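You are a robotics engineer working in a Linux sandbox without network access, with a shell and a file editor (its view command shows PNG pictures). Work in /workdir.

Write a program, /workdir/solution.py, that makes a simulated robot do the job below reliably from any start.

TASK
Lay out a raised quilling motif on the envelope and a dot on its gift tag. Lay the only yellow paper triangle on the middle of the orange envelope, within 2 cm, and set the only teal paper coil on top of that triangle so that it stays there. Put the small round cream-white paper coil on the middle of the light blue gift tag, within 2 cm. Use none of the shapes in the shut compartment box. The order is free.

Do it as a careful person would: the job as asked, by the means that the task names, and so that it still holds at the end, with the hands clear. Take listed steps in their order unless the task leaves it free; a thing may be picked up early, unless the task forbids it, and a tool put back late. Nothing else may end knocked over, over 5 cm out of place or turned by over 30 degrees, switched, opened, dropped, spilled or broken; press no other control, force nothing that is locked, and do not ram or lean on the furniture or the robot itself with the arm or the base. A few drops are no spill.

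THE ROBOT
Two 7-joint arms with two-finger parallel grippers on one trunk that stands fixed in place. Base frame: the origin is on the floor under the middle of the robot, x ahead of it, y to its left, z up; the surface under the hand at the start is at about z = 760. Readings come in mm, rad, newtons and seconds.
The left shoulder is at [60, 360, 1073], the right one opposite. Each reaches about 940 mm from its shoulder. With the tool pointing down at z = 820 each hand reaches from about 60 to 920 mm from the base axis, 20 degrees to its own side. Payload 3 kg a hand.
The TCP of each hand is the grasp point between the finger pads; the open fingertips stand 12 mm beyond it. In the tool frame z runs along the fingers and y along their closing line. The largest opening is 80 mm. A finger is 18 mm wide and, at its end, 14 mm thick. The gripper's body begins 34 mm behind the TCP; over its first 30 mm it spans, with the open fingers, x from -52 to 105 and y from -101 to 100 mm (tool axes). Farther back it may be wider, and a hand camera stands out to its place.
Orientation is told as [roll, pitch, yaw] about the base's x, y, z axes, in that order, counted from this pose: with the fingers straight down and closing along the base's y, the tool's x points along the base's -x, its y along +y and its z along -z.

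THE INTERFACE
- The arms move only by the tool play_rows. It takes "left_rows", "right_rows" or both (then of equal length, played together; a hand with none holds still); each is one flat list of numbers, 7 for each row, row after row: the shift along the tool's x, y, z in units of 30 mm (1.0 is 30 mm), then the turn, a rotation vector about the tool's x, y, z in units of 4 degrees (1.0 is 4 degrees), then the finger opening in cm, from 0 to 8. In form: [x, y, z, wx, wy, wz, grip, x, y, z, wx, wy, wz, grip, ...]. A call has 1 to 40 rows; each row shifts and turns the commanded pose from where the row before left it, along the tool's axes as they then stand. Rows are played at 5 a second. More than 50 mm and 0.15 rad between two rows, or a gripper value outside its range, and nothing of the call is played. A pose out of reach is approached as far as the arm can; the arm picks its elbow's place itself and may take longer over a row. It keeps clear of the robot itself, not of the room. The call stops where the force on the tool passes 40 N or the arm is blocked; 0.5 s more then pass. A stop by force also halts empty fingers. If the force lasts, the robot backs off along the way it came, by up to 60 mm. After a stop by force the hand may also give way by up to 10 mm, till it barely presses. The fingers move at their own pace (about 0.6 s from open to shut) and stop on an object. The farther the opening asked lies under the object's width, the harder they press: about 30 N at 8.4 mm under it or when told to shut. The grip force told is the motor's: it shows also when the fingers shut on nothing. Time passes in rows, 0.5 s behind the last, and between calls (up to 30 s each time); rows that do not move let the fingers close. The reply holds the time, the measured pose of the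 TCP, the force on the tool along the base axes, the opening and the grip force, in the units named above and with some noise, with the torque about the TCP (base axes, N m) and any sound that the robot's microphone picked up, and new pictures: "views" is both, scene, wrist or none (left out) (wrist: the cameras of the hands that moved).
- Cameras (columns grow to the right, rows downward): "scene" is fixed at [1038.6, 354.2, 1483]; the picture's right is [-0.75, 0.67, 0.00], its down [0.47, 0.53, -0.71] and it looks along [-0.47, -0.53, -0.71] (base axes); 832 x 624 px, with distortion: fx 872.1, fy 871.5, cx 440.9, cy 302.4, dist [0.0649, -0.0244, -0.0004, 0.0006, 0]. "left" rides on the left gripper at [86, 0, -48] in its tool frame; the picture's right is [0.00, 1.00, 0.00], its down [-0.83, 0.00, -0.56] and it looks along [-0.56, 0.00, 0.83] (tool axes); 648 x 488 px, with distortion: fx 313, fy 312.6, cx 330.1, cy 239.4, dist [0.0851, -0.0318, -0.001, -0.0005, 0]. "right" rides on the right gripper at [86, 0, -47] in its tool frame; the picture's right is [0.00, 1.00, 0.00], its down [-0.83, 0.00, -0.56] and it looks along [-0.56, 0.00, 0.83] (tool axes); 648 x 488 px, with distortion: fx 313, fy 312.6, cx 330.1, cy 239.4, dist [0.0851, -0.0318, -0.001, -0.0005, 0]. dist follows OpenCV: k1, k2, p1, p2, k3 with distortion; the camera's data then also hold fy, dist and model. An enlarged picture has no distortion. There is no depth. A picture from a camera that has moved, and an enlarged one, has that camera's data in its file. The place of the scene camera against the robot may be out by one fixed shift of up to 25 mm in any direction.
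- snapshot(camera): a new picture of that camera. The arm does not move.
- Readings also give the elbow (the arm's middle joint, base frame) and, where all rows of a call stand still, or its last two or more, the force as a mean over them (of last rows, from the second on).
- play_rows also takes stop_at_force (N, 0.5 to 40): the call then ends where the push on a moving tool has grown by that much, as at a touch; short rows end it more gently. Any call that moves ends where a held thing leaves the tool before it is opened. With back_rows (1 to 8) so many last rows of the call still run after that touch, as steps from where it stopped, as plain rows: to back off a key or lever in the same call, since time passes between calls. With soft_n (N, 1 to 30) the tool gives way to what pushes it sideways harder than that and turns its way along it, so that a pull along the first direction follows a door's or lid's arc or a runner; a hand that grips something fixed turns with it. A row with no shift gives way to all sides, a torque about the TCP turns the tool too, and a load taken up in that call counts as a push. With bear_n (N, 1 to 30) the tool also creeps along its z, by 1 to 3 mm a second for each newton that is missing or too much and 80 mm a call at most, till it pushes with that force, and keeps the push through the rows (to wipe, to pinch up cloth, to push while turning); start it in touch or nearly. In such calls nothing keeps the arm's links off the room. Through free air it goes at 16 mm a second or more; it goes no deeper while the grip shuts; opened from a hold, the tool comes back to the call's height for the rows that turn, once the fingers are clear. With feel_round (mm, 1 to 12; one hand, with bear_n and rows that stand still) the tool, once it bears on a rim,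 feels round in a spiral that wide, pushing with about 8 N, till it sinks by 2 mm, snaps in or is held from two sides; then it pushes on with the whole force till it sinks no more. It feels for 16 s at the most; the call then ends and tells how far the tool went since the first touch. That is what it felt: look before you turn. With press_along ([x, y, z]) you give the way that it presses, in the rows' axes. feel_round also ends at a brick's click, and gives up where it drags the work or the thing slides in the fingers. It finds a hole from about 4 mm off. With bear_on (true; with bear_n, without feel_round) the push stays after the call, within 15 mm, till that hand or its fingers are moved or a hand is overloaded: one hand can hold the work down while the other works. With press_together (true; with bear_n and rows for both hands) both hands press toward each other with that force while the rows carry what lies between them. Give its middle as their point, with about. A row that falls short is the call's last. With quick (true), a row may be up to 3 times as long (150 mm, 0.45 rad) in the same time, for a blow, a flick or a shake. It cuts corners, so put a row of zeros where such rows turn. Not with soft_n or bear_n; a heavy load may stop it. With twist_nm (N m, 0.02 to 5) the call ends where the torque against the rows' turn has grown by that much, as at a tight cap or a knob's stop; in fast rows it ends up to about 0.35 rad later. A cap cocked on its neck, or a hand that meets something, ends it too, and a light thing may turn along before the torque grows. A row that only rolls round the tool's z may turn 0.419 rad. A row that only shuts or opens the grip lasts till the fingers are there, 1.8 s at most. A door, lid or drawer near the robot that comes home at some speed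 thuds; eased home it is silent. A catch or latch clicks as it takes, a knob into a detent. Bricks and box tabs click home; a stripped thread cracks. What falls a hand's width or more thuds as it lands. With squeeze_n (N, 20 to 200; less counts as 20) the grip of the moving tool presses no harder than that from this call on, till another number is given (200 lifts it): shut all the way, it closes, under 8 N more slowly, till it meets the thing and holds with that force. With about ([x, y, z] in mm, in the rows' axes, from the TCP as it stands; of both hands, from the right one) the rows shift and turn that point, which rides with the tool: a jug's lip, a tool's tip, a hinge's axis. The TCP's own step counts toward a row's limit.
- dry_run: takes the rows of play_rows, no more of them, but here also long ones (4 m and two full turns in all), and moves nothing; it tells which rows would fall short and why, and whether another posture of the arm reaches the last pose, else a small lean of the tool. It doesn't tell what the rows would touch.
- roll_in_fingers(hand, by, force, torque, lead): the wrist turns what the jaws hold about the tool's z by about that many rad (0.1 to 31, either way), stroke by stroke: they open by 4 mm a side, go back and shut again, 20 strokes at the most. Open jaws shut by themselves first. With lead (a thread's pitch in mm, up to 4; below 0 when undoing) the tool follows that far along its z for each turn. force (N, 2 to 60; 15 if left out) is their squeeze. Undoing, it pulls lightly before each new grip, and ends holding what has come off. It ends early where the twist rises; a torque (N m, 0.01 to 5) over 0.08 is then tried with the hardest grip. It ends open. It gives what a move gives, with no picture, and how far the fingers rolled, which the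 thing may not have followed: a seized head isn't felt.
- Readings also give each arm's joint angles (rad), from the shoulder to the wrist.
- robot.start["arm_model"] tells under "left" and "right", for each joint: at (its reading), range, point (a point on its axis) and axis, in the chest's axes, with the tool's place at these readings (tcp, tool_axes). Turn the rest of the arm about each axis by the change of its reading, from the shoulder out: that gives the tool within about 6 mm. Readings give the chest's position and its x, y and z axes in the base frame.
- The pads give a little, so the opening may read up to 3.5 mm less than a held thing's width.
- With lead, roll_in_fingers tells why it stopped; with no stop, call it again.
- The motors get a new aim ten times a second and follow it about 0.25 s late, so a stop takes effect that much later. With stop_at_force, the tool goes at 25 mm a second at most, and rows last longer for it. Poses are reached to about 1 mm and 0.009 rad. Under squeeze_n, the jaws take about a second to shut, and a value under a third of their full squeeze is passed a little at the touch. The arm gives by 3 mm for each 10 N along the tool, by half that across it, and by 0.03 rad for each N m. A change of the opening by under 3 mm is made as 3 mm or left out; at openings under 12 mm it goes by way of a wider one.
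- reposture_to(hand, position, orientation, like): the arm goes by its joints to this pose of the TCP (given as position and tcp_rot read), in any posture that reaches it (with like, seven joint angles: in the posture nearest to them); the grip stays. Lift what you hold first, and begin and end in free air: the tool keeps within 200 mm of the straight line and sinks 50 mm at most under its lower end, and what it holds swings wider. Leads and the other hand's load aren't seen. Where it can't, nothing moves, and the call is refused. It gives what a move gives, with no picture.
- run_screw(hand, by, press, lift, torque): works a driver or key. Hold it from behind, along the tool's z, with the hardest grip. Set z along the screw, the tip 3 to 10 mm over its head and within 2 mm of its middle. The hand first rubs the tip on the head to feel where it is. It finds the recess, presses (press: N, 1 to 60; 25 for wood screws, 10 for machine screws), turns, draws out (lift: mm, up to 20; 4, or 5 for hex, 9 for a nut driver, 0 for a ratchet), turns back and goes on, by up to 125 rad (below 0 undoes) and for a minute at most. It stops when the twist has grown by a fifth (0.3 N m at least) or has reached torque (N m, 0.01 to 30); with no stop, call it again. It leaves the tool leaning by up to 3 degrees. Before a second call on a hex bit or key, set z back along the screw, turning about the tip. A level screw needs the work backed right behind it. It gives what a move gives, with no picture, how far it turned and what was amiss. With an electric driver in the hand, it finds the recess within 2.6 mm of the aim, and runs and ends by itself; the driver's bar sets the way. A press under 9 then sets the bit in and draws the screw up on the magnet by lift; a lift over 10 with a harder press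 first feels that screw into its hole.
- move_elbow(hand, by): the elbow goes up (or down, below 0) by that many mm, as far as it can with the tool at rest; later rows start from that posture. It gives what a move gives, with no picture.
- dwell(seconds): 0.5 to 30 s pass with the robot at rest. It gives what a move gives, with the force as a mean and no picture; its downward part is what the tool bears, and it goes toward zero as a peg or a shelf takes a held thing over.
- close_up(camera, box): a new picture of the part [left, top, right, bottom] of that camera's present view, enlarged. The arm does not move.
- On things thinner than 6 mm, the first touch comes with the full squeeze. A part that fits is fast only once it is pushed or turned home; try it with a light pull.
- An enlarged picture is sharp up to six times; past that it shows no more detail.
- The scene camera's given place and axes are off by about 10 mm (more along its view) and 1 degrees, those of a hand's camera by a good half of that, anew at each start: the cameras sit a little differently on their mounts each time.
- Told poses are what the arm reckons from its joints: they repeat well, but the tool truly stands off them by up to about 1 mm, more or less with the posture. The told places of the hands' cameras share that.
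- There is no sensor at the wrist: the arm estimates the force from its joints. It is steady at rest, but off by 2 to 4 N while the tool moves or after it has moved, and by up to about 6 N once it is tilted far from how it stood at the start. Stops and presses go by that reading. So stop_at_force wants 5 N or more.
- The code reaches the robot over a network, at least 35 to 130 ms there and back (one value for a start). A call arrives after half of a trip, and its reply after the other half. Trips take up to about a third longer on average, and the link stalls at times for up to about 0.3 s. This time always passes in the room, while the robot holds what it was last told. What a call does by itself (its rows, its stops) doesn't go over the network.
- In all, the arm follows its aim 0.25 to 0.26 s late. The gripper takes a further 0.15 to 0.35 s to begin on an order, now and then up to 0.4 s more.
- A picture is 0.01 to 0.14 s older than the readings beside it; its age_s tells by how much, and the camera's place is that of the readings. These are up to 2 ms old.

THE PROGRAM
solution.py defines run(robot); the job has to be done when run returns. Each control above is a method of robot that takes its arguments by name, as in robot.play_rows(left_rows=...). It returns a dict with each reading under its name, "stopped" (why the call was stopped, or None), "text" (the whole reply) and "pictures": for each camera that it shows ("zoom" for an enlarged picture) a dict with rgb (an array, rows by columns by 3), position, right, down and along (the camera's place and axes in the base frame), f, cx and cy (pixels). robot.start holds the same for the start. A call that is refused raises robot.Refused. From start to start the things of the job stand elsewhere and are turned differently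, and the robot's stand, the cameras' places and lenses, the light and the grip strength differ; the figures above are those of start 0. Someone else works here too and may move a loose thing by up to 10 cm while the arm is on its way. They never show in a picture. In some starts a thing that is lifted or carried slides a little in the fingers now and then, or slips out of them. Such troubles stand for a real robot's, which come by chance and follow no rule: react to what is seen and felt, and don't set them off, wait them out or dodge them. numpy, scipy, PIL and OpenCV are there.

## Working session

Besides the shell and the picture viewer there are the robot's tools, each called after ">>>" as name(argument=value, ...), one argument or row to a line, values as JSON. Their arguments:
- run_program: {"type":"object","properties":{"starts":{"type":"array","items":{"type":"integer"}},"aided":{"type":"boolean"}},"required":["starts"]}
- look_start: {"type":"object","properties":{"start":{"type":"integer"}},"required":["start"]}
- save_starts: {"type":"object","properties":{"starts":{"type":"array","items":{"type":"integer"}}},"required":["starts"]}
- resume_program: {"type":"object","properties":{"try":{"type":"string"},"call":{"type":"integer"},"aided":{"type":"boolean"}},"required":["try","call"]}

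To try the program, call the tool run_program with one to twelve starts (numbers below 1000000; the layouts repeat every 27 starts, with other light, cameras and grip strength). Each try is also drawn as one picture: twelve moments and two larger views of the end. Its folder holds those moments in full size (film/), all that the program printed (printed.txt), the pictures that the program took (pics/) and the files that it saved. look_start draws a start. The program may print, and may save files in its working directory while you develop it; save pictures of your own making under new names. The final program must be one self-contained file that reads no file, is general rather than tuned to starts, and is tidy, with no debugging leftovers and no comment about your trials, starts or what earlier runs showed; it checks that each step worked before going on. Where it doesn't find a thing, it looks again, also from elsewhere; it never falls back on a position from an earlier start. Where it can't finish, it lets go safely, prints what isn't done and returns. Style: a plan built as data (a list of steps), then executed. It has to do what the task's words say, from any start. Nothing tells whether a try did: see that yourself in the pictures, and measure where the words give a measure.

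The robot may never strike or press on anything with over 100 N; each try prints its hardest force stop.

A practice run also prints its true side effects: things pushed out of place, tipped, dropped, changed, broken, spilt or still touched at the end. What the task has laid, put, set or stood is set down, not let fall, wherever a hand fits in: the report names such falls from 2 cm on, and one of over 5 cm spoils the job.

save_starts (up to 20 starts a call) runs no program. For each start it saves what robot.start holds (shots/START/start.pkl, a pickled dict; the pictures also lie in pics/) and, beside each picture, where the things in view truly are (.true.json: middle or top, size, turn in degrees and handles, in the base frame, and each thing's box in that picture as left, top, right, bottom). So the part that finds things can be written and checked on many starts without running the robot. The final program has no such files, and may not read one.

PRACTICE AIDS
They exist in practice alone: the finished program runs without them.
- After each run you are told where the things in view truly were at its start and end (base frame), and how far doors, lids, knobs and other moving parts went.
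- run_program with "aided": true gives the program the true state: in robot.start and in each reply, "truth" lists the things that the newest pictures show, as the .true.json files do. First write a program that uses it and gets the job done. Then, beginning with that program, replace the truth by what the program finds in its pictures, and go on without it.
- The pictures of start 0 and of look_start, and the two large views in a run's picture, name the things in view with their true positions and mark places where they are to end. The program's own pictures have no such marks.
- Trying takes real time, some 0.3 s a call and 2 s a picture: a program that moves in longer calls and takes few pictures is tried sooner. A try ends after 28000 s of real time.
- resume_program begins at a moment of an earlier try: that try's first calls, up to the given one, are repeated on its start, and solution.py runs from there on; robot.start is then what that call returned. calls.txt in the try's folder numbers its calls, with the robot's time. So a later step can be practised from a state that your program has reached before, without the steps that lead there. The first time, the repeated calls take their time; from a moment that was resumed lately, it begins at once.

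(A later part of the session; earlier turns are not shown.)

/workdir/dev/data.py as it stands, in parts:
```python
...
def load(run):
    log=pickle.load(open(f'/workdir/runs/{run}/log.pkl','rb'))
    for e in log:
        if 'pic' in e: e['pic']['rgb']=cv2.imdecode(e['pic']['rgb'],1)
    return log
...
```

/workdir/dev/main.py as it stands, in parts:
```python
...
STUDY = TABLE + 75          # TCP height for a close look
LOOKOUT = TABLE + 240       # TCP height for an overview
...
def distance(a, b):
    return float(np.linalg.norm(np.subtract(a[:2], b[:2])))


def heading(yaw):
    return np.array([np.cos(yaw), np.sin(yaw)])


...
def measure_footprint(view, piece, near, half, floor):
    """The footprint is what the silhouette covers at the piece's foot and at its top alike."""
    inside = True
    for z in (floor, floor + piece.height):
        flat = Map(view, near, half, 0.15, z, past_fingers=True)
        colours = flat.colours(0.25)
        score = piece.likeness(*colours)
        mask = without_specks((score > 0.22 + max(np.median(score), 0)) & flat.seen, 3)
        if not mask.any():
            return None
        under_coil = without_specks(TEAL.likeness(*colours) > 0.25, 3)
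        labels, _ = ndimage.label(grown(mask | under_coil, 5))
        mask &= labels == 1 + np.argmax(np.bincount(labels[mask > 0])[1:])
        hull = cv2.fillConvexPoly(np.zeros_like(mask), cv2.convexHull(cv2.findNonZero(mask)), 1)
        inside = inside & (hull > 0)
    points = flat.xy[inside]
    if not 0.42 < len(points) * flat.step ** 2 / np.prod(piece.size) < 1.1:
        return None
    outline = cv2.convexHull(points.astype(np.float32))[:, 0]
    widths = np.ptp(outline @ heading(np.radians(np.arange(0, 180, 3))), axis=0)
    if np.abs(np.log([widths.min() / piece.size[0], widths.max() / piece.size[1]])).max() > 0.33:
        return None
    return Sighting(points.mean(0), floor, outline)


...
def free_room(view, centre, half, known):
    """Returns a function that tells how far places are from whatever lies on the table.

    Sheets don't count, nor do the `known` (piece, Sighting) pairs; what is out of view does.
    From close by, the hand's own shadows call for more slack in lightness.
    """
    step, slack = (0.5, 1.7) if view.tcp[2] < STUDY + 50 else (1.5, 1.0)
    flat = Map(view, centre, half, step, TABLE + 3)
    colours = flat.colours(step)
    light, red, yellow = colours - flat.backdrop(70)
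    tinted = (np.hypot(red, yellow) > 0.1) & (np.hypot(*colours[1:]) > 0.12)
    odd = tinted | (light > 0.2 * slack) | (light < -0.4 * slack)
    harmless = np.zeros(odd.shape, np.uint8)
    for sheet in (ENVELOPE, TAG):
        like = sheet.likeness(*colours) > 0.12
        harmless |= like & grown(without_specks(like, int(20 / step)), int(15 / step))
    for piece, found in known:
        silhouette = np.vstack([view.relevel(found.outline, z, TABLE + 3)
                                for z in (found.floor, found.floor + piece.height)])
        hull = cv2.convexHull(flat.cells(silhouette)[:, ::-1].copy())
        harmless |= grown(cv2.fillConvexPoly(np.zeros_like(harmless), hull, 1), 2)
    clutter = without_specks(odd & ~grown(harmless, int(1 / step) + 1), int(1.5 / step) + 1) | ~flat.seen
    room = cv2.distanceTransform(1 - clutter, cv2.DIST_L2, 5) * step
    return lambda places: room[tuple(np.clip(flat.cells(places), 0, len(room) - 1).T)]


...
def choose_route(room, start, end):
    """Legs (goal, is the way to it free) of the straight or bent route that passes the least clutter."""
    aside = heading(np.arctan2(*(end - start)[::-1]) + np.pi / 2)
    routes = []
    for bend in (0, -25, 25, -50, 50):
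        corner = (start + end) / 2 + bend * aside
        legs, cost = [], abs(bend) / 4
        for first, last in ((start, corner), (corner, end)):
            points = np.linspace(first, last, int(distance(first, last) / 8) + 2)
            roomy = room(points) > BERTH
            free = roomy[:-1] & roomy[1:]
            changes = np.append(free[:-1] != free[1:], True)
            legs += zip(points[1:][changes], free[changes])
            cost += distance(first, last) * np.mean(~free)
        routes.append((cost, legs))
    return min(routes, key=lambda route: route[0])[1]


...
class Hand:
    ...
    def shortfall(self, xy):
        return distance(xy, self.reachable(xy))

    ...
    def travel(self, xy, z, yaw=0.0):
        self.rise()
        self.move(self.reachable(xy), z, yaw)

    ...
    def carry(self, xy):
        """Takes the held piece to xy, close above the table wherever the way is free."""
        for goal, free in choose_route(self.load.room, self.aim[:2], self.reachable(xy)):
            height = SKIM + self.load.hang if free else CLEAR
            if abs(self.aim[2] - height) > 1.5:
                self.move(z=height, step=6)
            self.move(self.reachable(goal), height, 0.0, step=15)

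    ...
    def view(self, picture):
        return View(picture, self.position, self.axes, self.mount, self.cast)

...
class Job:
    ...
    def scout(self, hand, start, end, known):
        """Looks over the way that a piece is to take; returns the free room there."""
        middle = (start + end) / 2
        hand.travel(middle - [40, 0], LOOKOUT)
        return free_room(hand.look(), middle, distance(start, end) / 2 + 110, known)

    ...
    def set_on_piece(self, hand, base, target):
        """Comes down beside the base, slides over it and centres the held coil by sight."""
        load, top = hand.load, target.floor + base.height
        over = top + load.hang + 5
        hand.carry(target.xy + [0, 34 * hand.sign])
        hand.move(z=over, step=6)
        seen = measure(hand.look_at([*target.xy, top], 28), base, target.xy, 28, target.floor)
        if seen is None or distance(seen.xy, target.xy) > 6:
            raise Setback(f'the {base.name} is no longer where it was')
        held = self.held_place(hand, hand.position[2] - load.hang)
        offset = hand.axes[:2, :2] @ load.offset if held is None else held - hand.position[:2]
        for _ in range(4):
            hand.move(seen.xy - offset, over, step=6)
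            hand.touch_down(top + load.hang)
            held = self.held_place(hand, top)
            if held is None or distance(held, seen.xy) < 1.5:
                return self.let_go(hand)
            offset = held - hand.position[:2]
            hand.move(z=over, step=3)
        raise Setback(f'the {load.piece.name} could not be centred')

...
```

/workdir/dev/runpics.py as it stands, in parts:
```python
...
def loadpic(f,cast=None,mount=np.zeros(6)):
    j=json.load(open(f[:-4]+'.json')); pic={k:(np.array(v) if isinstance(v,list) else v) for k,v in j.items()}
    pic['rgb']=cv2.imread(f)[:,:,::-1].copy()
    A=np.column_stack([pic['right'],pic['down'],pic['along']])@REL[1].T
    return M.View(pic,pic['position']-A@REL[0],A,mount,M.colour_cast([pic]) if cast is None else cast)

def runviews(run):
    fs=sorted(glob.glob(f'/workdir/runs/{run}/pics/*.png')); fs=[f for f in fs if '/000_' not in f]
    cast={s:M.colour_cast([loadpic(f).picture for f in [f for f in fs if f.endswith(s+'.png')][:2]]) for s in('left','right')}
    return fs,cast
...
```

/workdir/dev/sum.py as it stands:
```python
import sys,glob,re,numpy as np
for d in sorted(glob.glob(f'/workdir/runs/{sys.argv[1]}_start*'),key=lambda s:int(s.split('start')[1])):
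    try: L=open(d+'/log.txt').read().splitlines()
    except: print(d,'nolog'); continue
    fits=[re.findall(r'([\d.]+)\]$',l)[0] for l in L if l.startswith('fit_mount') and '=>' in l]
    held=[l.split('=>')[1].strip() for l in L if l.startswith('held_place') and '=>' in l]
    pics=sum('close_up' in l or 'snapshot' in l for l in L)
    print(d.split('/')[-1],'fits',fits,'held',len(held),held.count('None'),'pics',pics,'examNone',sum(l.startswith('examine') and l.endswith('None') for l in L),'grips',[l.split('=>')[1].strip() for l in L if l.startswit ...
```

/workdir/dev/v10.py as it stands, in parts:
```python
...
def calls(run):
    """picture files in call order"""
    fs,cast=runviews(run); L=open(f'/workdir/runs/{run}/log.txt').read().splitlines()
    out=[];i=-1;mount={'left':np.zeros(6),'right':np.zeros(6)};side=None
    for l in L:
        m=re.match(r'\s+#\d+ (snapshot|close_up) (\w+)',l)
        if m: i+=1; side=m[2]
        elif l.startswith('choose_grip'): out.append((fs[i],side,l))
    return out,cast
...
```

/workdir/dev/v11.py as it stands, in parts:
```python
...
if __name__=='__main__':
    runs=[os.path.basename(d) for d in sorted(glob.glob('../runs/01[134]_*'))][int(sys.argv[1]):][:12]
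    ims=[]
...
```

>>> run_program(
  starts=[146,147,148,149,150,151],
  aided=true,
)

```text
start 146: the program ran to its end; ended at 263 s after 160 calls; force stops 0; side effects: none; picture: runs/029_start146/film.png
truly, at the start (base frame, mm): quilled triangle middle [619.0, 194.0, 762.0], turned 41.0 degrees; gift envelope middle [700.0, 50.0, 760.0], turned -91.0 degrees; quilled coil middle [562.0, 57.0, 762.0], turned 123.0 degrees; quilled coil middle [520.0, -50.0, 762.0], turned -90.0 degrees; gift tag middle [754.0, -252.0, 760.0], turned -35.0 degrees; craft glue tip cap middle [670.0, -250.0, 767.0], turned -90.0 degrees; quilled triangle middle [671.0, 193.0, 762.0], turned -90.0 degrees; craft glue nozzle middle [643.0, 28.0, 772.0], turned -20.0 degrees; orange envelope end middle [701.0, 124.0, 760.0], turned to 0.1 degrees (shut 0.0, open 70.0); gift tag middle [740.0, -350.0, 760.0], turned -82.0 degrees; craft glue bottle middle [628.0, -15.0, 772.0], turned -20.0 degrees; quilled triangle middle [753.0, 66.0, 762.0], turned -90.0 degrees; quilled triangle middle [774.0, 95.0, 762.0], turned -90.0 degrees; orange envelope end middle [699.0, -24.0, 761.0], turned to -0.6 degrees (shut 0.0, open 70.0); orange envelope flap middle [699.0, -34.0, 760.0], turned to -0.0 degrees (shut 0.0, open 178.0); green envelope end middle [646.0, -529.0, 760.0], turned to 0.1 degrees (shut 0.0, open 70.0)
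truly, at the end (base frame, mm): quilled triangle middle [702.0, 50.0, 764.0], turned -24.0 degrees; gift envelope middle [700.0, 50.0, 760.0], turned -91.0 degrees; quilled coil middle [701.0, 50.0, 769.0], turned 121.0 degrees; quilled coil middle [754.0, -251.0, 763.0], turned -90.0 degrees; gift tag middle [754.0, -252.0, 760.0], turned -35.0 degrees; green envelope end middle [646.0, -529.0, 760.0], turned to 0.1 degrees (shut 0.0, open 70.0); gift envelope middle [720.0, -525.0, 760.0], turned 3.0 degrees; craft glue tip cap middle [670.0, -250.0, 767.0], turned -90.0 degrees; gift tag middle [740.0, -350.0, 760.0], turned -82.0 degrees; quilled triangle middle [671.0, 193.0, 762.0], turned -90.0 degrees; green envelope end middle [794.0, -521.0, 761.0], turned to -0.6 degrees (shut 0.0, open 70.0)
truly, parts that move: orange envelope end turns from 0 (shut) to 70 (open) degrees: 0.1 at the start, 0 to 0.1 on the way, 0.1 at the end; orange envelope end turns from 0 (shut) to 70 (open) degrees: -0.6 at the start, -1.1 to -0.6 on the way, -0.6 at the end; orange envelope flap turns from 0 (shut) to 178 (open) degrees: -0 at the start, -0 to -0 on the way, -0 at the end; green envelope end turns from 0 (shut) to 70 (open) degrees: 0.1 at the start, -0.6 to 0.1 on the way, -0.6 at the end; tweezer leg turns from 0 (shut) to 6 (open) degrees: -0 at the start, -0 to -0 on the way, -0 at the end; green envelope end turns from 0 (shut) to 70 (open) degrees: 0.1 at the start, 0.1 to 0.1 on the way, 0.1 at the end; orange envelope end turns from 0 (shut) to 70 (open) degrees: 0.1 at the start, -0.6 to 0.1 on the way, -0.6 at the end; green envelope end turns from 0 (shut) to 70 (open) degrees: -0.6 at the start, -0.6 to -0.6 on the way, -0.6 at the end
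Setback: the teal coil slipped out of the fingers.
Done: the motif is on the envelope and the dot is on the tag.
calls 160

start 147: the program ran to its end; ended at 219 s after 132 calls; force stops 0; side effects: none; picture: runs/029_start147/film.png
truly, at the start (base frame, mm): quilled triangle middle [501.0, 205.0, 762.0], turned 119.0 degrees; gift envelope middle [650.0, 50.0, 760.0], turned -91.0 degrees; quilled coil middle [497.0, 288.0, 762.0], turned -30.0 degrees; quilled coil middle [428.0, -88.0, 762.0], turned 129.0 degrees; gift tag middle [605.0, -180.0, 760.0], turned 94.0 degrees; craft glue tip cap middle [620.0, -250.0, 767.0], turned -90.0 degrees; craft glue bottle middle [578.0, -15.0, 772.0], turned -20.0 degrees; tweezer leg middle [614.0, 444.0, 765.0], turned to -0.0 degrees (shut 0.0, open 6.0); craft tweezers middle [620.0, 444.0, 765.0], turned -78.0 degrees; orange envelope flap middle [649.0, -34.0, 760.0], turned to -0.0 degrees (shut 0.0, open 178.0); orange envelope end middle [649.0, -24.0, 761.0], turned to -0.6 degrees (shut 0.0, open 70.0); quilled triangle middle [621.0, 193.0, 762.0], turned -90.0 degrees; craft glue nozzle middle [593.0, 28.0, 772.0], turned -20.0 degrees; quilled triangle middle [724.0, 417.0, 766.0], turned -90.0 degrees; quilled triangle middle [725.0, 444.0, 766.0], turned -90.0 degrees; quilled triangle middle [748.0, 415.0, 766.0], turned -90.0 degrees
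truly, at the end (base frame, mm): quilled triangle middle [649.0, 52.0, 764.0], turned 157.0 degrees; gift envelope middle [650.0, 50.0, 760.0], turned -91.0 degrees; quilled coil middle [651.0, 50.0, 769.0], turned -30.0 degrees; quilled coil middle [604.0, -181.0, 763.0], turned 133.0 degrees; gift tag middle [605.0, -180.0, 760.0], turned 95.0 degrees; green envelope end middle [596.0, -529.0, 760.0], turned to 0.1 degrees (shut 0.0, open 70.0); gift envelope middle [670.0, -525.0, 760.0], turned 3.0 degrees; craft glue tip cap middle [620.0, -250.0, 767.0], turned -90.0 degrees; gift tag middle [690.0, -350.0, 760.0], turned -82.0 degrees; green envelope end middle [744.0, -521.0, 761.0], turned to -0.6 degrees (shut 0.0, open 70.0); quilled triangle middle [621.0, 193.0, 762.0], turned -90.0 degrees
truly, parts that move: tweezer leg turns from 0 (shut) to 6 (open) degrees: -0 at the start, -0 to -0 on the way, -0 at the end; orange envelope flap turns from 0 (shut) to 178 (open) degrees: -0 at the start, -0 to -0 on the way, -0 at the end; orange envelope end turns from 0 (shut) to 70 (open) degrees: -0.6 at the start, -0.6 to 0.1 on the way, -0.6 at the end; green envelope end turns from 0 (shut) to 70 (open) degrees: 0.1 at the start, 0.1 to 0.1 on the way, 0.1 at the end; green envelope end turns from 0 (shut) to 70 (open) degrees: 0.1 at the start, 0.1 to 0.1 on the way, 0.1 at the end; green envelope end turns from 0 (shut) to 70 (open) degrees: -0.6 at the start, -0.6 to -0.6 on the way, -0.6 at the end; orange envelope end turns from 0 (shut) to 70 (open) degrees: 0.1 at the start, 0 to 0.1 on the way, 0.1 at the end; orange envelope end turns from 0 (shut) to 70 (open) degrees: -0.6 at the start, -1.1 to -0.6 on the way, -0.6 at the end
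Done: the motif is on the envelope and the dot is on the tag.
calls 132

start 148: the program ran to its end; ended at 270 s after 147 calls; force stops 0; side effects: none; picture: runs/029_start148/film.png
truly, at the start (base frame, mm): quilled triangle middle [633.0, 102.0, 762.0], turned 156.0 degrees; gift envelope middle [750.0, -50.0, 760.0], turned -91.0 degrees; quilled coil middle [663.0, 195.0, 762.0], turned 41.0 degrees; quilled coil middle [542.0, -159.0, 762.0], turned -7.0 degrees; gift tag middle [643.0, -319.0, 760.0], turned -2.0 degrees; tweezer leg middle [714.0, 344.0, 765.0], turned to -0.0 degrees (shut 0.0, open 6.0); craft tweezers middle [720.0, 344.0, 765.0], turned -78.0 degrees; quilled triangle middle [721.0, 93.0, 762.0], turned -90.0 degrees; quilled triangle middle [824.0, 317.0, 766.0], turned -90.0 degrees; quilled triangle middle [825.0, 344.0, 766.0], turned -90.0 degrees; quilled triangle middle [848.0, 315.0, 766.0], turned -90.0 degrees; quilled triangle middle [825.0, 381.0, 766.0], turned -90.0 degrees; quilled triangle middle [828.0, 408.0, 766.0], turned -90.0 degrees; orange envelope end middle [751.0, 24.0, 760.0], turned to 0.1 degrees (shut 0.0, open 70.0); craft glue tip cap middle [720.0, -350.0, 767.0], turned -90.0 degrees; quilled triangle middle [853.0, 384.0, 766.0], turned -90.0 degrees
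truly, at the end (base frame, mm): quilled triangle middle [748.0, -52.0, 764.0], turned 156.0 degrees; gift envelope middle [750.0, -50.0, 760.0], turned -91.0 degrees; quilled coil middle [749.0, -51.0, 769.0], turned 32.0 degrees; quilled coil middle [643.0, -319.0, 763.0], turned -5.0 degrees; gift tag middle [643.0, -319.0, 760.0], turned -2.0 degrees; craft tweezers middle [720.0, 344.0, 765.0], turned -78.0 degrees; tweezer leg middle [714.0, 344.0, 765.0], turned to -0.0 degrees (shut 0.0, open 6.0); craft glue tip cap middle [720.0, -350.0, 767.0], turned -90.0 degrees; green envelope end middle [696.0, -629.0, 760.0], turned to 0.1 degrees (shut 0.0, open 70.0); gift tag middle [790.0, -450.0, 760.0], turned -82.0 degrees; gift envelope middle [770.0, -625.0, 760.0], turned 3.0 degrees
truly, parts that move: tweezer leg turns from 0 (shut) to 6 (open) degrees: -0 at the start, -0 to -0 on the way, -0 at the end; orange envelope end turns from 0 (shut) to 70 (open) degrees: 0.1 at the start, -0.6 to 0.1 on the way, -0.6 at the end; compartment box lid turns from 0 (shut) to 115 (open) degrees: -0 at the start, -0 to -0 on the way, -0 at the end; green envelope end turns from 0 (shut) to 70 (open) degrees: 0.1 at the start, 0.1 to 0.1 on the way, 0.1 at the end; orange envelope end turns from 0 (shut) to 70 (open) degrees: -0.6 at the start, -1.1 to -0.6 on the way, -0.6 at the end; orange envelope end turns from 0 (shut) to 70 (open) degrees: 0.1 at the start, 0 to 0.1 on the way, 0.1 at the end; orange envelope flap turns from 0 (shut) to 178 (open) degrees: -0 at the start, -0 to -0 on the way, -0 at the end
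Done: the motif is on the envelope and the dot is on the tag.
calls 147

start 149: the program ran to its end; ended at 257 s after 147 calls; force stops 0; side effects: none; picture: runs/029_start149/film.png
truly, at the start (base frame, mm): quilled triangle middle [533.0, 102.0, 762.0], turned -79.0 degrees; gift envelope middle [750.0, -50.0, 760.0], turned -91.0 degrees; quilled coil middle [590.0, 6.0, 762.0], turned -41.0 degrees; quilled coil middle [510.0, -189.0, 762.0], turned -6.0 degrees; gift tag middle [763.0, -228.0, 760.0], turned -46.0 degrees; quilled triangle middle [721.0, 93.0, 762.0], turned -90.0 degrees; craft glue tip cap middle [720.0, -350.0, 767.0], turned -90.0 degrees; craft glue bottle middle [678.0, -115.0, 772.0], turned -20.0 degrees; orange envelope end middle [751.0, 24.0, 760.0], turned to 0.1 degrees (shut 0.0, open 70.0); craft glue nozzle middle [693.0, -72.0, 772.0], turned -20.0 degrees; tweezer leg middle [714.0, 344.0, 765.0], turned to -0.0 degrees (shut 0.0, open 6.0); craft tweezers middle [720.0, 344.0, 765.0], turned -78.0 degrees; orange envelope flap middle [749.0, -134.0, 760.0], turned to -0.0 degrees (shut 0.0, open 178.0); orange envelope end middle [749.0, -124.0, 761.0], turned to -0.6 degrees (shut 0.0, open 70.0); gift tag middle [790.0, -450.0, 760.0], turned -82.0 degrees; quilled triangle middle [803.0, -34.0, 762.0], turned -90.0 degrees
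truly, at the end (base frame, mm): quilled triangle middle [746.0, -48.0, 764.0], turned -25.0 degrees; gift envelope middle [750.0, -50.0, 760.0], turned -91.0 degrees; quilled coil middle [744.0, -48.0, 769.0], turned -43.0 degrees; quilled coil middle [763.0, -228.0, 763.0], turned -5.0 degrees; gift tag middle [763.0, -228.0, 760.0], turned -46.0 degrees; craft tweezers middle [720.0, 344.0, 765.0], turned -78.0 degrees; tweezer leg middle [714.0, 344.0, 765.0], turned to -0.0 degrees (shut 0.0, open 6.0); craft glue tip cap middle [720.0, -350.0, 767.0], turned -90.0 degrees; felt pen middle [726.0, 562.0, 765.0], turned -16.0 degrees; green envelope end middle [696.0, -629.0, 760.0], turned to 0.1 degrees (shut 0.0, open 70.0); gift tag middle [790.0, -450.0, 760.0], turned -82.0 degrees; pen cap middle [778.0, 547.0, 765.0], turned -16.0 degrees; gift envelope middle [770.0, -625.0, 760.0], turned 3.0 degrees
truly, parts that move: orange envelope end turns from 0 (shut) to 70 (open) degrees: 0.1 at the start, 0 to 0.1 on the way, 0.1 at the end; tweezer leg turns from 0 (shut) to 6 (open) degrees: -0 at the start, -0 to -0 on the way, -0 at the end; orange envelope flap turns from 0 (shut) to 178 (open) degrees: -0 at the start, -0 to -0 on the way, -0 at the end; orange envelope end turns from 0 (shut) to 70 (open) degrees: -0.6 at the start, -0.6 to -0.6 on the way, -0.6 at the end; orange envelope end turns from 0 (shut) to 70 (open) degrees: 0.1 at the start, -0.6 to 0.1 on the way, -0.6 at the end; green envelope end turns from 0 (shut) to 70 (open) degrees: 0.1 at the start, 0.1 to 0.1 on the way, 0.1 at the end; orange envelope end turns from 0 (shut) to 70 (open) degrees: -1.1 at the start, -1.1 to -0.6 on the way, -0.6 at the end
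Done: the motif is on the envelope and the dot is on the tag.
calls 147

start 150: the program ran to its end; ended at 270 s after 159 calls; force stops 1, the hardest at 40 N; side effects: none; picture: runs/029_start150/film.png
truly, at the start (base frame, mm): quilled triangle middle [613.0, 194.0, 762.0], turned -94.0 degrees; gift envelope middle [700.0, 50.0, 760.0], turned -91.0 degrees; quilled coil middle [596.0, 312.0, 762.0], turned -34.0 degrees; quilled coil middle [381.0, -163.0, 762.0], turned 29.0 degrees; gift tag middle [749.0, -110.0, 760.0], turned 38.0 degrees; craft glue bottle middle [628.0, -15.0, 772.0], turned -20.0 degrees; quilled triangle middle [671.0, 193.0, 762.0], turned -90.0 degrees; tweezer leg middle [664.0, 444.0, 765.0], turned to -0.0 degrees (shut 0.0, open 6.0); craft glue nozzle middle [643.0, 28.0, 772.0], turned -20.0 degrees; craft tweezers middle [670.0, 444.0, 765.0], turned -78.0 degrees; craft glue tip cap middle [670.0, -250.0, 767.0], turned -90.0 degrees; orange envelope end middle [699.0, -24.0, 761.0], turned to -0.6 degrees (shut 0.0, open 70.0); orange envelope end middle [701.0, 124.0, 760.0], turned to 0.1 degrees (shut 0.0, open 70.0); quilled triangle middle [774.0, 417.0, 766.0], turned -90.0 degrees; quilled triangle middle [798.0, 415.0, 766.0], turned -90.0 degrees; quilled triangle middle [753.0, 66.0, 762.0], turned -90.0 degrees
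truly, at the end (base frame, mm): quilled triangle middle [702.0, 48.0, 764.0], turned -25.0 degrees; gift envelope middle [700.0, 50.0, 760.0], turned -91.0 degrees; quilled coil middle [700.0, 49.0, 769.0], turned -34.0 degrees; quilled coil middle [748.0, -111.0, 763.0], turned 26.0 degrees; gift tag middle [750.0, -110.0, 760.0], turned 38.0 degrees; tweezer leg middle [664.0, 444.0, 765.0], turned to -0.0 degrees (shut 0.0, open 6.0); green envelope end middle [646.0, -529.0, 760.0], turned to 0.1 degrees (shut 0.0, open 70.0); craft tweezers middle [670.0, 444.0, 765.0], turned -78.0 degrees; gift envelope middle [720.0, -525.0, 760.0], turned 3.0 degrees; craft glue tip cap middle [670.0, -250.0, 767.0], turned -90.0 degrees; gift tag middle [740.0, -350.0, 760.0], turned -82.0 degrees; quilled triangle middle [671.0, 193.0, 762.0], turned -90.0 degrees; green envelope end middle [794.0, -521.0, 761.0], turned to -0.6 degrees (shut 0.0, open 70.0); compartment box lid middle [818.0, 495.0, 783.0], turned to -0.0 degrees (shut 0.0, open 115.0); compartment box middle [822.0, 495.0, 772.0], turned -90.0 degrees
truly, parts that move: tweezer leg turns from 0 (shut) to 6 (open) degrees: -0 at the start, -0 to -0 on the way, -0 at the end; orange envelope end turns from 0 (shut) to 70 (open) degrees: -0.6 at the start, -1.1 to -0.6 on the way, -0.6 at the end; orange envelope end turns from 0 (shut) to 70 (open) degrees: 0.1 at the start, 0 to 0.1 on the way, 0.1 at the end; green envelope end turns from 0 (shut) to 70 (open) degrees: 0.1 at the start, 0.1 to 0.1 on the way, 0.1 at the end; orange envelope end turns from 0 (shut) to 70 (open) degrees: 0.1 at the start, -0.6 to 0.1 on the way, -0.6 at the end; green envelope end turns from 0 (shut) to 70 (open) degrees: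 0.1 at the start, 0.1 to 0.1 on the way, 0.1 at the end; green envelope end turns from 0 (shut) to 70 (open) degrees: -0.6 at the start, -0.6 to -0.6 on the way, -0.6 at the end; orange envelope flap turns from 0 (shut) to 178 (open) degrees: -0 at the start, -0 to -0 on the way, -0 at the end
Setback: the cream coil slipped out of the fingers.
Done: the motif is on the envelope and the dot is on the tag.
calls 159

start 151: the program ran to its end; ended at 328 s after 186 calls; force stops 0; side effects: none; picture: runs/029_start151/film.png
truly, at the start (base frame, mm): quilled triangle middle [498.0, 148.0, 762.0], turned -94.0 degrees; gift envelope middle [700.0, 0.0, 760.0], turned -91.0 degrees; quilled coil middle [569.0, 123.0, 762.0], turned 110.0 degrees; quilled coil middle [429.0, -175.0, 762.0], turned -93.0 degrees; gift tag middle [739.0, -207.0, 760.0], turned 55.0 degrees; craft glue tip cap middle [670.0, -300.0, 767.0], turned -90.0 degrees; gift tag middle [740.0, -400.0, 760.0], turned -82.0 degrees; craft glue bottle middle [628.0, -65.0, 772.0], turned -20.0 degrees; orange envelope flap middle [699.0, -84.0, 760.0], turned to -0.0 degrees (shut 0.0, open 178.0); orange envelope end middle [699.0, -74.0, 761.0], turned to -0.6 degrees (shut 0.0, open 70.0); quilled triangle middle [671.0, 143.0, 762.0], turned -90.0 degrees; green envelope end middle [646.0, -579.0, 760.0], turned to 0.1 degrees (shut 0.0, open 70.0); gift envelope middle [720.0, -575.0, 760.0], turned 3.0 degrees; craft glue nozzle middle [643.0, -22.0, 772.0], turned -20.0 degrees; orange envelope end middle [701.0, 74.0, 760.0], turned to 0.1 degrees (shut 0.0, open 70.0); tweezer leg middle [664.0, 394.0, 765.0], turned to -0.0 degrees (shut 0.0, open 6.0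)
truly, at the end (base frame, mm): quilled triangle middle [699.0, 0.0, 764.0], turned 158.0 degrees; gift envelope middle [700.0, 0.0, 760.0], turned -91.0 degrees; quilled coil middle [700.0, -1.0, 769.0], turned 112.0 degrees; quilled coil middle [739.0, -208.0, 763.0], turned -93.0 degrees; gift tag middle [739.0, -207.0, 760.0], turned 55.0 degrees; green envelope end middle [646.0, -579.0, 760.0], turned to 0.1 degrees (shut 0.0, open 70.0); craft glue tip cap middle [670.0, -300.0, 767.0], turned -90.0 degrees; gift tag middle [740.0, -400.0, 760.0], turned -82.0 degrees; gift envelope middle [720.0, -575.0, 760.0], turned 3.0 degrees; compartment box lid middle [818.0, 445.0, 783.0], turned to -0.0 degrees (shut 0.0, open 115.0); green envelope end middle [794.0, -571.0, 761.0], turned to -0.6 degrees (shut 0.0, open 70.0); compartment box middle [822.0, 445.0, 772.0], turned -90.0 degrees; quilled triangle middle [671.0, 143.0, 762.0], turned -90.0 degrees
truly, parts that move: orange envelope flap turns from 0 (shut) to 178 (open) degrees: -0 at the start, -0 to -0 on the way, -0 at the end; orange envelope end turns from 0 (shut) to 70 (open) degrees: -0.6 at the start, -0.6 to -0.6 on the way, -0.6 at the end; green envelope end turns from 0 (shut) to 70 (open) degrees: 0.1 at the start, 0.1 to 0.1 on the way, 0.1 at the end; orange envelope end turns from 0 (shut) to 70 (open) degrees: 0.1 at the start, 0 to 0.1 on the way, 0.1 at the end; tweezer leg turns from 0 (shut) to 6 (open) degrees: -0 at the start, -0 to -0 on the way, -0 at the end; orange envelope end turns from 0 (shut) to 70 (open) degrees: 0.1 at the start, -0.6 to 0.1 on the way, -0.6 at the end; green envelope end turns from 0 (shut) to 70 (open) degrees: 0.1 at the start, 0.1 to 0.1 on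 the way, 0.1 at the end; green envelope end turns from 0 (shut) to 70 (open) degrees: -0.6 at the start, -0.6 to -0.6 on the way, -0.6 at the end
Setback: the yellow triangle slipped out of the fingers.
Setback: the yellow triangle slipped out of the fingers.
Done: the motif is on the envelope and the dot is on the tag.
calls 186
```

```bash
cd /workdir && python3 - <<'EOF'
import glob,cv2,numpy as np
fs=sorted(glob.glob('runs/029_*/route*.png'))[:20]
ims=[cv2.putText(cv2.imread(f),f.split('start')[1][:-4],(3,14),0,0.45,(255,255,255),1) for f in fs]
while len(ims)%5: ims.append(ims[0]*0)
cv2.imwrite('/tmp/a.png',np.vstack([np.hstack(ims[i:i+5]) for i in range(0,len(ims),5)]))
EOF
grep -n -i -B7 -A3 "40 N\|passed" runs/029_start150/log.txt | cut -c1-220 | head -50; for s in 146 150 151; do echo == $s; grep -B5 "carry_out.*RAISED" runs/029_start$s/log.txt | cut -c1-230; done; python3 dev/sum.py 029
```

```text
91-      * cream [569.0, -161.0, 773.0] -> [726.0, -116.0, 773.0] yaw 28.0 tilt 1
92-    #42 right [ 726.7 -115.9  807.4] yaw 0.00 w 6.2 21.7 F [ 0.6  1.2 -0.4]  t 78.8
93-      * cream [726.0, -116.0, 773.0] -> [726.0, -116.0, 797.0] yaw 28.0 tilt 1
94-    #43 right [ 748.9 -110.7  806.5] yaw -0.00 w 6.2 21.5 F [-0.7  0.7 -0.4]  t 80.1
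95-      * cream [726.0, -116.0, 797.0] -> [748.0, -111.0, 797.0] yaw 27.0 tilt 1
96-    #44 right [ 749.5 -110.7  779.7] yaw -0.00 w 6.2 22.5 F [-0.9  0.1 -0.4]  t 82.1
97-      * cream [748.0, -111.0, 797.0] -> [749.0, -111.0, 770.0] yaw 27.0 tilt 1
98:    #45 right [ 749.6 -109.8  777.8] yaw 0.00 w 3.7 0.2 F [-0.1  0.4  1.6] stopped in row 6 (right hand): F passed its limit at 40 t 83.9
99-      * cream [749.0, -111.0, 770.0] -> [749.0, -108.0, 763.0] yaw 26.0 tilt 0
100-carry_out [ cream coil []] RAISED Setback('the cream coil slipped out of the fingers')
101-fault [ cream coil] => it has not been set down there
== 146
      * teal [562.0, 57.0, 763.0] -> [562.0, 57.0, 773.0] yaw 122.0 tilt 1
    #106 left [626.   95.8 782.8] yaw -0.00 w 6.9 19.0 F [-0.6 -1.4 -1.2]  t 182.9
      * teal [562.0, 57.0, 773.0] -> [626.0, 96.0, 772.0] yaw 121.0 tilt 1
    #107 left [682.7  87.1 783.5] yaw -0.00 w 3.9 0.0 F [ 1.2 -0.4  2.6] stopped in row 4 (left hand): the held thing left the tool; the commanded p t 184.2
      * teal [626.0, 96.0, 772.0] -> [641.0, 94.0, 762.0] yaw 120.0 tilt 0
carry_out [ teal coil []] RAISED Setback('the teal coil slipped out of the fingers')
== 150
      * cream [726.0, -116.0, 797.0] -> [748.0, -111.0, 797.0] yaw 27.0 tilt 1
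    #44 right [ 749.5 -110.7  779.7] yaw -0.00 w 6.2 22.5 F [-0.9  0.1 -0.4]  t 82.1
      * cream [748.0, -111.0, 797.0] -> [749.0, -111.0, 770.0] yaw 27.0 tilt 1
    #45 right [ 749.6 -109.8  777.8] yaw 0.00 w 3.7 0.2 F [-0.1  0.4  1.6] stopped in row 6 (right hand): F passed its limit at 40 t 83.9
      * cream [749.0, -111.0, 770.0] -> [749.0, -108.0, 763.0] yaw 26.0 tilt 0
carry_out [ cream coil []] RAISED Setback('the cream coil slipped out of the fingers')
== 151
route [418.3 167.6] [([461.0, 132.0], False), ([546.0, 61.0], True), ([633.0, 25.0], True), ([699.0, -2.0], False)]
    #89 left [418.2 167.6 806.9] yaw 1.25 w 11.8 18.3 F [-0.1 -0.7 -2.2]  t 157.6
      * tri [416.0, 167.0, 763.0] -> [416.0, 167.0, 796.0] yaw -131.0 tilt 0
    #90 left [449.2 142.  806.8] yaw 0.36 w 10.2 0.2 F [-1.7 -1.  -2.4] stopped in row 10 (left hand): the held thing left the tool; the commanded  t 160.0
      * tri [416.0, 167.0, 796.0] -> [445.0, 151.0, 763.0] yaw -174.0 tilt 0
carry_out [ yellow triangle []] RAISED Setback('the yellow triangle slipped out of the fingers')
--
      * tri [478.0, 126.0, 796.0] -> [478.0, 127.0, 773.0] yaw 158.0 tilt 1
    #109 left [560.2  52.7 783.9] yaw 0.00 w 11.8 19.2 F [-1.   0.5 -1.4]  t 193.2
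      * tri [478.0, 127.0, 773.0] -> [562.0, 55.0, 773.0] yaw 158.0 tilt 1
    #110 left [633.6  24.8 783.6] yaw 0.00 w 10.2 0.1 F [-0.2 -1.5 -2.2] stopped in row 8 (left hand): the held thing left the tool; the commanded p t 195.0
      * tri [562.0, 55.0, 773.0] -> [622.0, 34.0, 763.0] yaw 157.0 tilt 0
carry_out [ yellow triangle []] RAISED Setback('the yellow triangle slipped out of the fingers')
029_start146 fits ['0.27', '0.22'] held 2 1 pics 53 examNone 1 grips ['[0.00 0]', '[1.10 0]', '[0.00 0]', '[0.00 0]']
029_start147 fits ['0.11', '0.20'] held 2 0 pics 46 examNone 0 grips ['[0.00 0]', '[-0.65 0]', '[0.00 0]']
029_start148 fits ['0.17', '0.12'] held 2 0 pics 50 examNone 0 grips ['[0.00 0]', '[0.00 0]', '[0.00 0]']
029_start149 fits ['0.14', '0.16'] held 3 0 pics 47 examNone 0 grips ['[0.00 0]', '[-0.95 0]', '[0.00 0]']
029_start150 fits ['0.21', '0.32'] held 2 0 pics 51 examNone 0 grips ['[0.00 0]', '[0.00 0]', '[-1.20 0]', '[0.00 0]']
029_start151 fits ['0.08', '0.10'] held 2 0 pics 61 examNone 0 grips ['[0.00 0]', '[1.25 0]', '[0.50 0]', '[0.00 0]', '[0.00 0]']
```

View /tmp/a.png

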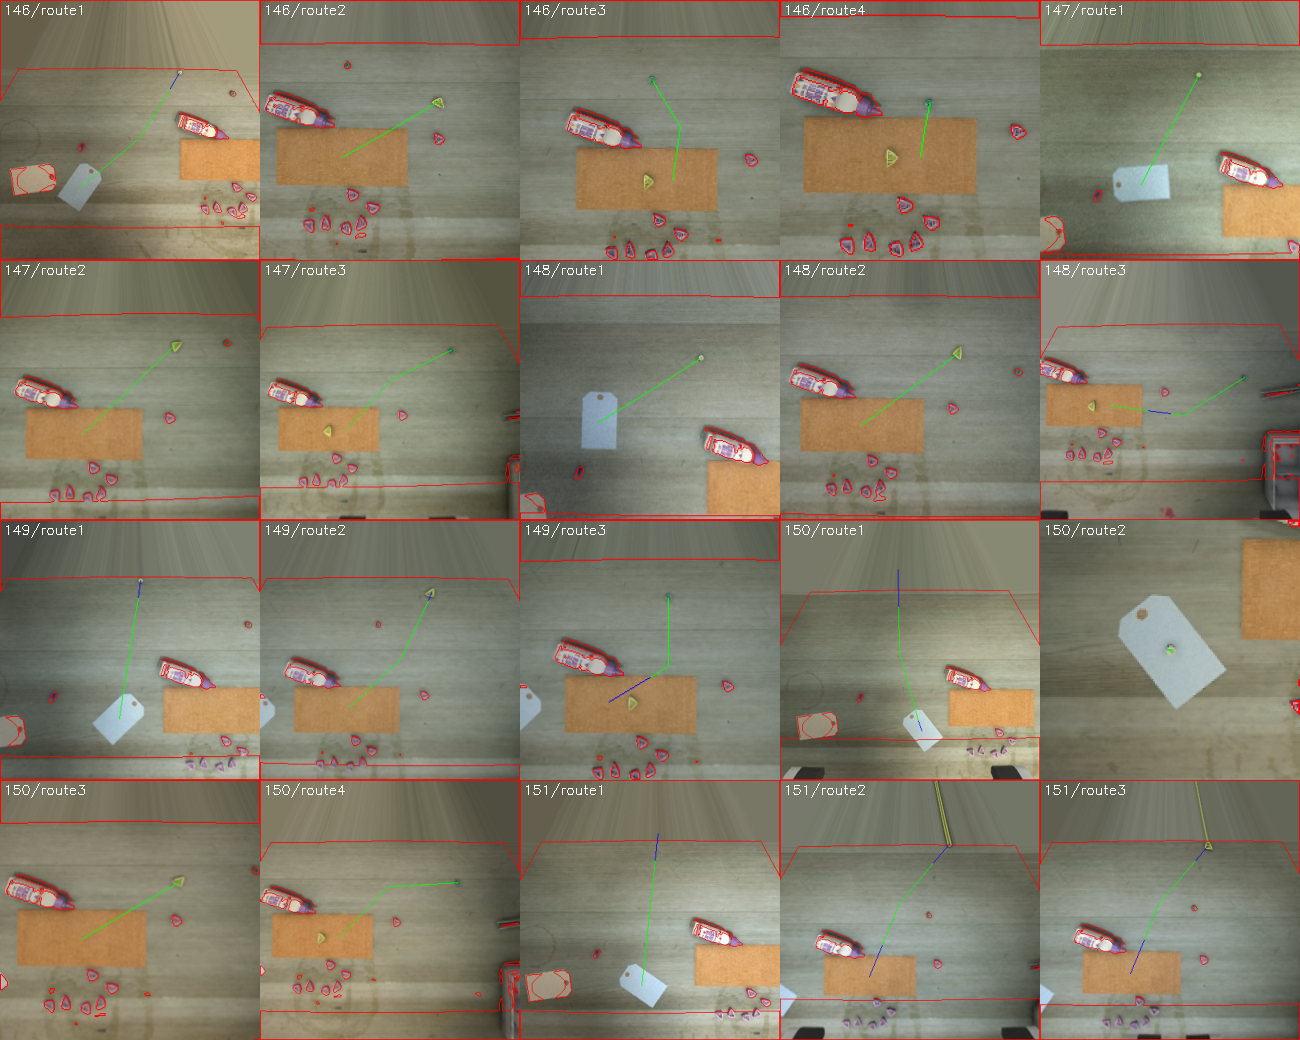

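```bash
cd /workdir && python3 - <<'EOF'
s=open('/workdir/dev/main.py').read()
def rep(a,b,n=1):
    global s
    assert s.count(a)==n,(a,s.count(a))
    s=s.replace(a,b)
rep("    step, slack = (0.5, 1.7) if view.tcp[2] < STUDY + 50 else (1.5, 1.0)\n","    step, slack, margin = (0.5, 1.7, 2) if view.tcp[2] < STUDY + 50 else (1.5, 1.0, 4)\n")
rep("hull, 1), 2)","hull, 1), margin)")
rep('''        hand.travel(middle - [40, 0], LOOKOUT)
''','''        yaw = 0.7 * (bearing(start, end) % np.pi - np.pi / 2)
        hand.travel(middle - 30 * heading(yaw), LOOKOUT, yaw)
''')
rep('''        """Looks over the way that a piece is to take; returns the free room there."""''','''        """Looks across the way that a piece is to take; returns the free room there."""''')
rep("heading(np.arctan2(*(end - start)[::-1]) + np.pi / 2)","heading(bearing(start, end) + np.pi / 2)")
rep('''def heading(yaw):''','''def bearing(a, b):
    return np.arctan2(b[1] - a[1], b[0] - a[0])


def heading(yaw):''')
rep('''        hand.carry(target.xy + [0, 34 * hand.sign])
''','''        hand.carry(min(target.xy + [[0, 34], [0, -34]],
                       key=lambda beside: distance(beside, load.source) + 50 * hand.shortfall(beside)))
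''')
open('/workdir/dev/main.py','w').write(s)
EOF
cat dev/main.py dev/shim.py > solution.py && python3 -c "import solution" && rm -f log.txt; grep -B12 -A8 "held_place.*None" runs/029_start146/log.txt | cut -c1-200; grep -A22 "^route" runs/029_start149/log.txt | tail -24 | cut -c1-200
```

```text
    #130 left [699.8  85.4 783.1] yaw 0.00 w 6.8 28.2 F [-2.7 -1.7  0.8]  t 216.2
      * teal [670.0, 90.0, 772.0] -> [699.0, 86.0, 772.0] yaw 121.0 tilt 0
    #131 left [699.8  85.6 784.1] yaw 0.00 w 6.8 28.4 F [-1.6 -1.7  0.3]  t 217.4
    #132 close_up left
measure [view yellow triangle [700.4  50.7] 28 761.00] => S([700.5  50.3],761.0)
    #133 close_up left
held_place [ left 770.90] => [699.7  85.6]
    #134 left [701.1  50.3 784.5] yaw 0.00 w 6.8 28.3 F [-1.7  0.4  1.3]  t 219.8
      * teal [699.0, 85.0, 773.0] -> [701.0, 50.0, 774.0] yaw 121.0 tilt 0
    #135 left [701.2  50.2 779.3] yaw 0.00 w 6.8 27.9 F [-0.8 -1.6  2.4] stopped in row 16 (left hand): F changed by as much as  t 223.7
      * teal [701.0, 50.0, 774.0] -> [701.0, 50.0, 769.0] yaw 121.0 tilt 0
    #136 close_up left
held_place [ left 766.00] => None
    #137 left [701.2  50.2 779.3] yaw 0.00 w 18.9 0.2 F [-0.9 -1.8  1.6]  t 225.6
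    #138 left [700.9  50.3 806.4] yaw 0.00 w 18.9 0.0 F [-0.2 -2.3  0.2]  t 227.3
carry_out [ teal coil []] => None
    #139 left [735.6  50.6 835.3] yaw 0.00 w 18.9 0.0 F [-0.4 -0.6 -0.2]  t 228.7
    #140 close_up left
measure [view teal coil [700.9  50.3] 30 761.00] => S([703.2  51. ],761.0)
measure [view yellow triangle [703.2  51. ] 24 761.00] => S([700.7  50.8],761.0)
examine [view teal coil [700.9  50.3] 30] => S([701.1  50.7],766.0)
--
route [589.7   6.4] [([692.0, 6.0], True), ([708.0, -21.0], True), ([744.0, -81.0], False)]
    #114 right [589.6   6.6 782.3] yaw 0.00 w 6.7 24.5 F [-0.4  1.7 -0.6]  t 211.0
      * teal [590.0, 7.0, 763.0] -> [590.0, 7.0, 773.0] yaw -43.0 tilt 0
    #115 right [692.2   5.5 783.4] yaw 0.00 w 6.8 25.0 F [0.2 0.5 0.4]  t 213.4
      * teal [590.0, 7.0, 773.0] -> [693.0, 6.0, 774.0] yaw -43.0 tilt 0
    #116 right [707.3 -21.2 782.9] yaw 0.00 w 6.8 25.0 F [0.9 1.3 0.3]  t 215.0
      * teal [693.0, 6.0, 774.0] -> [708.0, -21.0, 773.0] yaw -43.0 tilt 0
    #117 right [707.9 -21.3 807.2] yaw 0.00 w 6.8 24.8 F [ 0.6  2.5 -0.6]  t 216.9
      * teal [708.0, -21.0, 773.0] -> [708.0, -21.0, 797.0] yaw -43.0 tilt 0
    #118 right [744.1 -81.2 807.5] yaw 0.00 w 6.8 25.2 F [0.6 2.1 0.8]  t 218.9
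      * teal [708.0, -21.0, 797.0] -> [744.0, -81.0, 798.0] yaw -43.0 tilt 0
    #119 right [744.1 -81.2 784.1] yaw 0.00 w 6.8 24.8 F [1.1 2.4 0.5]  t 220.7
      * teal [744.0, -81.0, 798.0] -> [744.0, -81.0, 774.0] yaw -43.0 tilt 0
    #120 close_up right
measure [view yellow triangle [744.1 -47.3] 28 761.00] => S([743.5 -47.4],761.0)
    #121 close_up right
held_place [ right 771.10] => [745.1 -81. ]
    #122 right [742.4 -47.4 784.3] yaw 0.00 w 6.8 24.5 F [ 1.   1.2 -0.6]  t 223.2
      * teal [744.0, -81.0, 775.0] -> [743.0, -47.0, 774.0] yaw -43.0 tilt 0
    #123 right [742.4 -47.4 778.3] yaw 0.00 w 6.8 25.2 F [-0.5  2.3  0.6] stopped in row 15 (right hand): F changed by as much as t 226.6
      * teal [743.0, -47.0, 774.0] -> [743.0, -47.0, 768.0] yaw -43.0 tilt 0
    #124 close_up right
held_place [ right 766.00] => [742.1 -46.9]
```

```bash
cd /workdir && ls runs/029_start146/pics | tail -22 | tr '\n' ' '; python3 - <<'EOF'
import re,glob,cv2,numpy as np
ims=[]
for s in (146,147,149):
    fs=[f for f in sorted(glob.glob(f'runs/029_start{s}/pics/*.png')) if '/000_' not in f]
    i=-1;idx=[]
    for l in open(f'runs/029_start{s}/log.txt'):
        if re.match(r'\s+#\d+ (snapshot|close_up)',l): i+=1
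        if l.startswith('held_place'): idx.append(i)
    ims.append(np.hstack([cv2.resize(cv2.imread(fs[k]),(400,300)) for k in (idx[0]-1,idx[0],idx[1])]))
cv2.imwrite('/tmp/a.png',np.vstack(ims))
EOF
```

```text
159_zoom.json 159_zoom.png 160_zoom.json 160_zoom.png 164_zoom.json 164_zoom.png 168_zoom.json 168_zoom.png 170_zoom.json 170_zoom.png 175_zoom.json 175_zoom.png 177_right.json 177_right.png 182_zoom.json 182_zoom.png 184_left.json 184_left.png 186_zoom.json 186_zoom.png 188_zoom.json 188_zoom.png 
```

View /tmp/a.png

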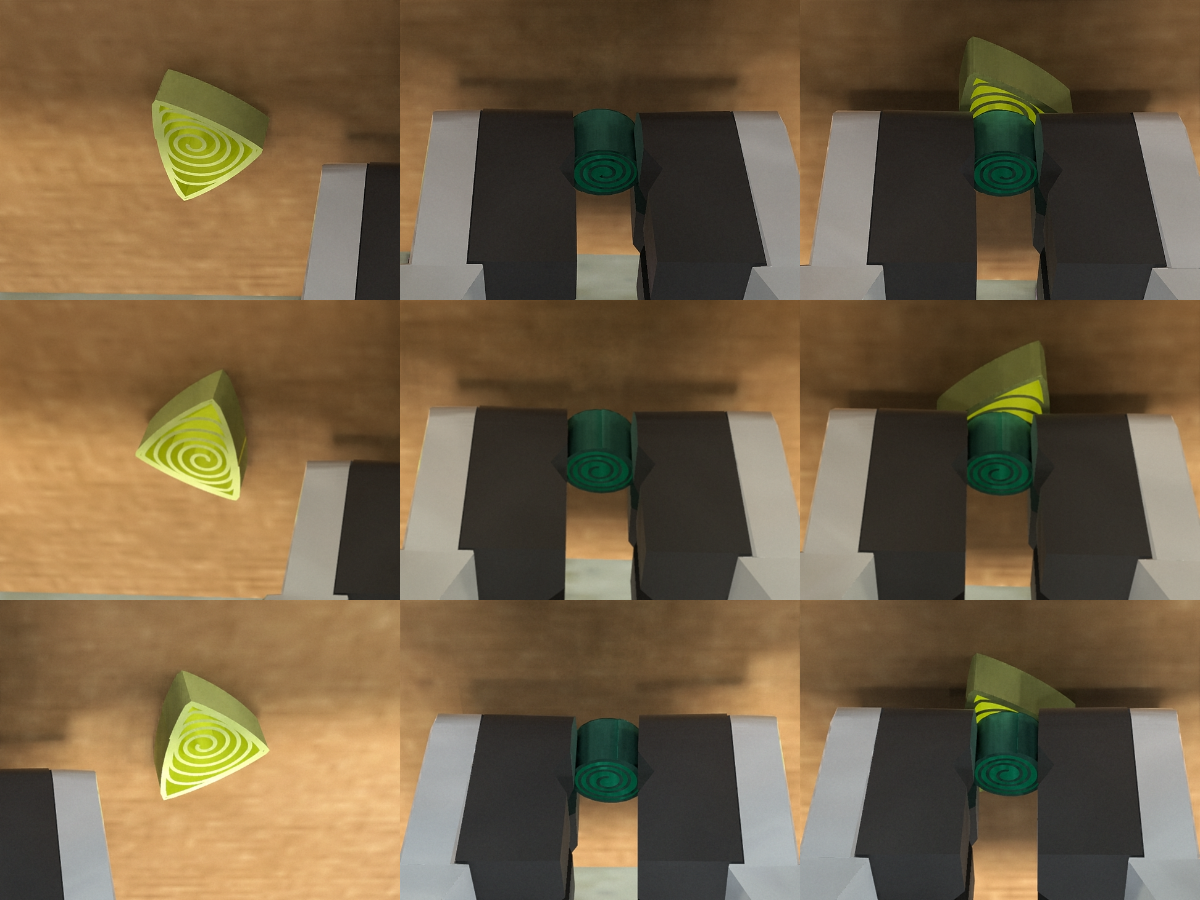

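```bash
cd /workdir/dev && cat > v12.py <<'EOF'
from runpics import *
import re,os
src=open('main.py').read()
import types
def variant(n):
    m=types.ModuleType('m%d'%n); sys.modules[m.__name__]=m
    exec(src.replace("max(np.median(score), 0)) & flat.seen, 3)","max(np.median(score), 0)) & flat.seen, %d)"%n),m.__dict__); return m
V={n:variant(n) for n in (3,9,15,21)}
R={n:[] for n in V}
for d in sorted(glob.glob('../runs/01[134]_*')+glob.glob('../runs/029_*')):
    run=os.path.basename(d); fs,cast=runviews(run); i=-1
    for l in open(d+'/log.txt'):
        m=re.match(r'\s+#\d+ (snapshot|close_up) (\w+)',l)
        if m: i+=1; side=m[2]
        if l.startswith('held_place') and '=>' in l:
            floor=float(re.search(r'(\d+\.\d+)\]',l)[1]); v=loadpic(fs[i],cast[side])
            for n,mm in V.items():
                s=mm.measure_footprint(v,mm.TEAL,v.tcp,20,floor)
                R[n].append([np.nan]*4 if s is None else [*(s.xy-v.tcp[:2]),*np.ptp(s.outline,axis=0)])
for n in V:
    r=np.array(R[n]); print(n,len(r),'none',np.isnan(r[:,0]).sum(),'size mean',np.nanmean(r[:,2:],0),'sd',np.nanstd(r[:,2:],0),'max',np.nanmax(r[:,2:],0),'min',np.nanmin(r[:,2:],0))
d=np.array(R[3])[:,:2]-np.array(R[15])[:,:2]; print(np.nanmax(np.abs(d),0),np.nanmean(d,0))
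EOF
python3 v12.py
```

```text
3 70 none 2 size mean [7.25 7.13] sd [0.74 0.54] max [9.   8.55] min [6. 6.]
9 70 none 0 size mean [7.18 7.05] sd [0.83 0.54] max [9.75 8.4 ] min [5.85 6.  ]
15 70 none 5 size mean [7.07 7.04] sd [0.81 0.53] max [9.45 8.4 ] min [5.85 6.  ]
21 70 none 10 size mean [6.83 7.05] sd [0.78 0.49] max [9.15 8.4 ] min [5.85 6.  ]
[0.37 0.33] [ 0.02 -0.02]
```

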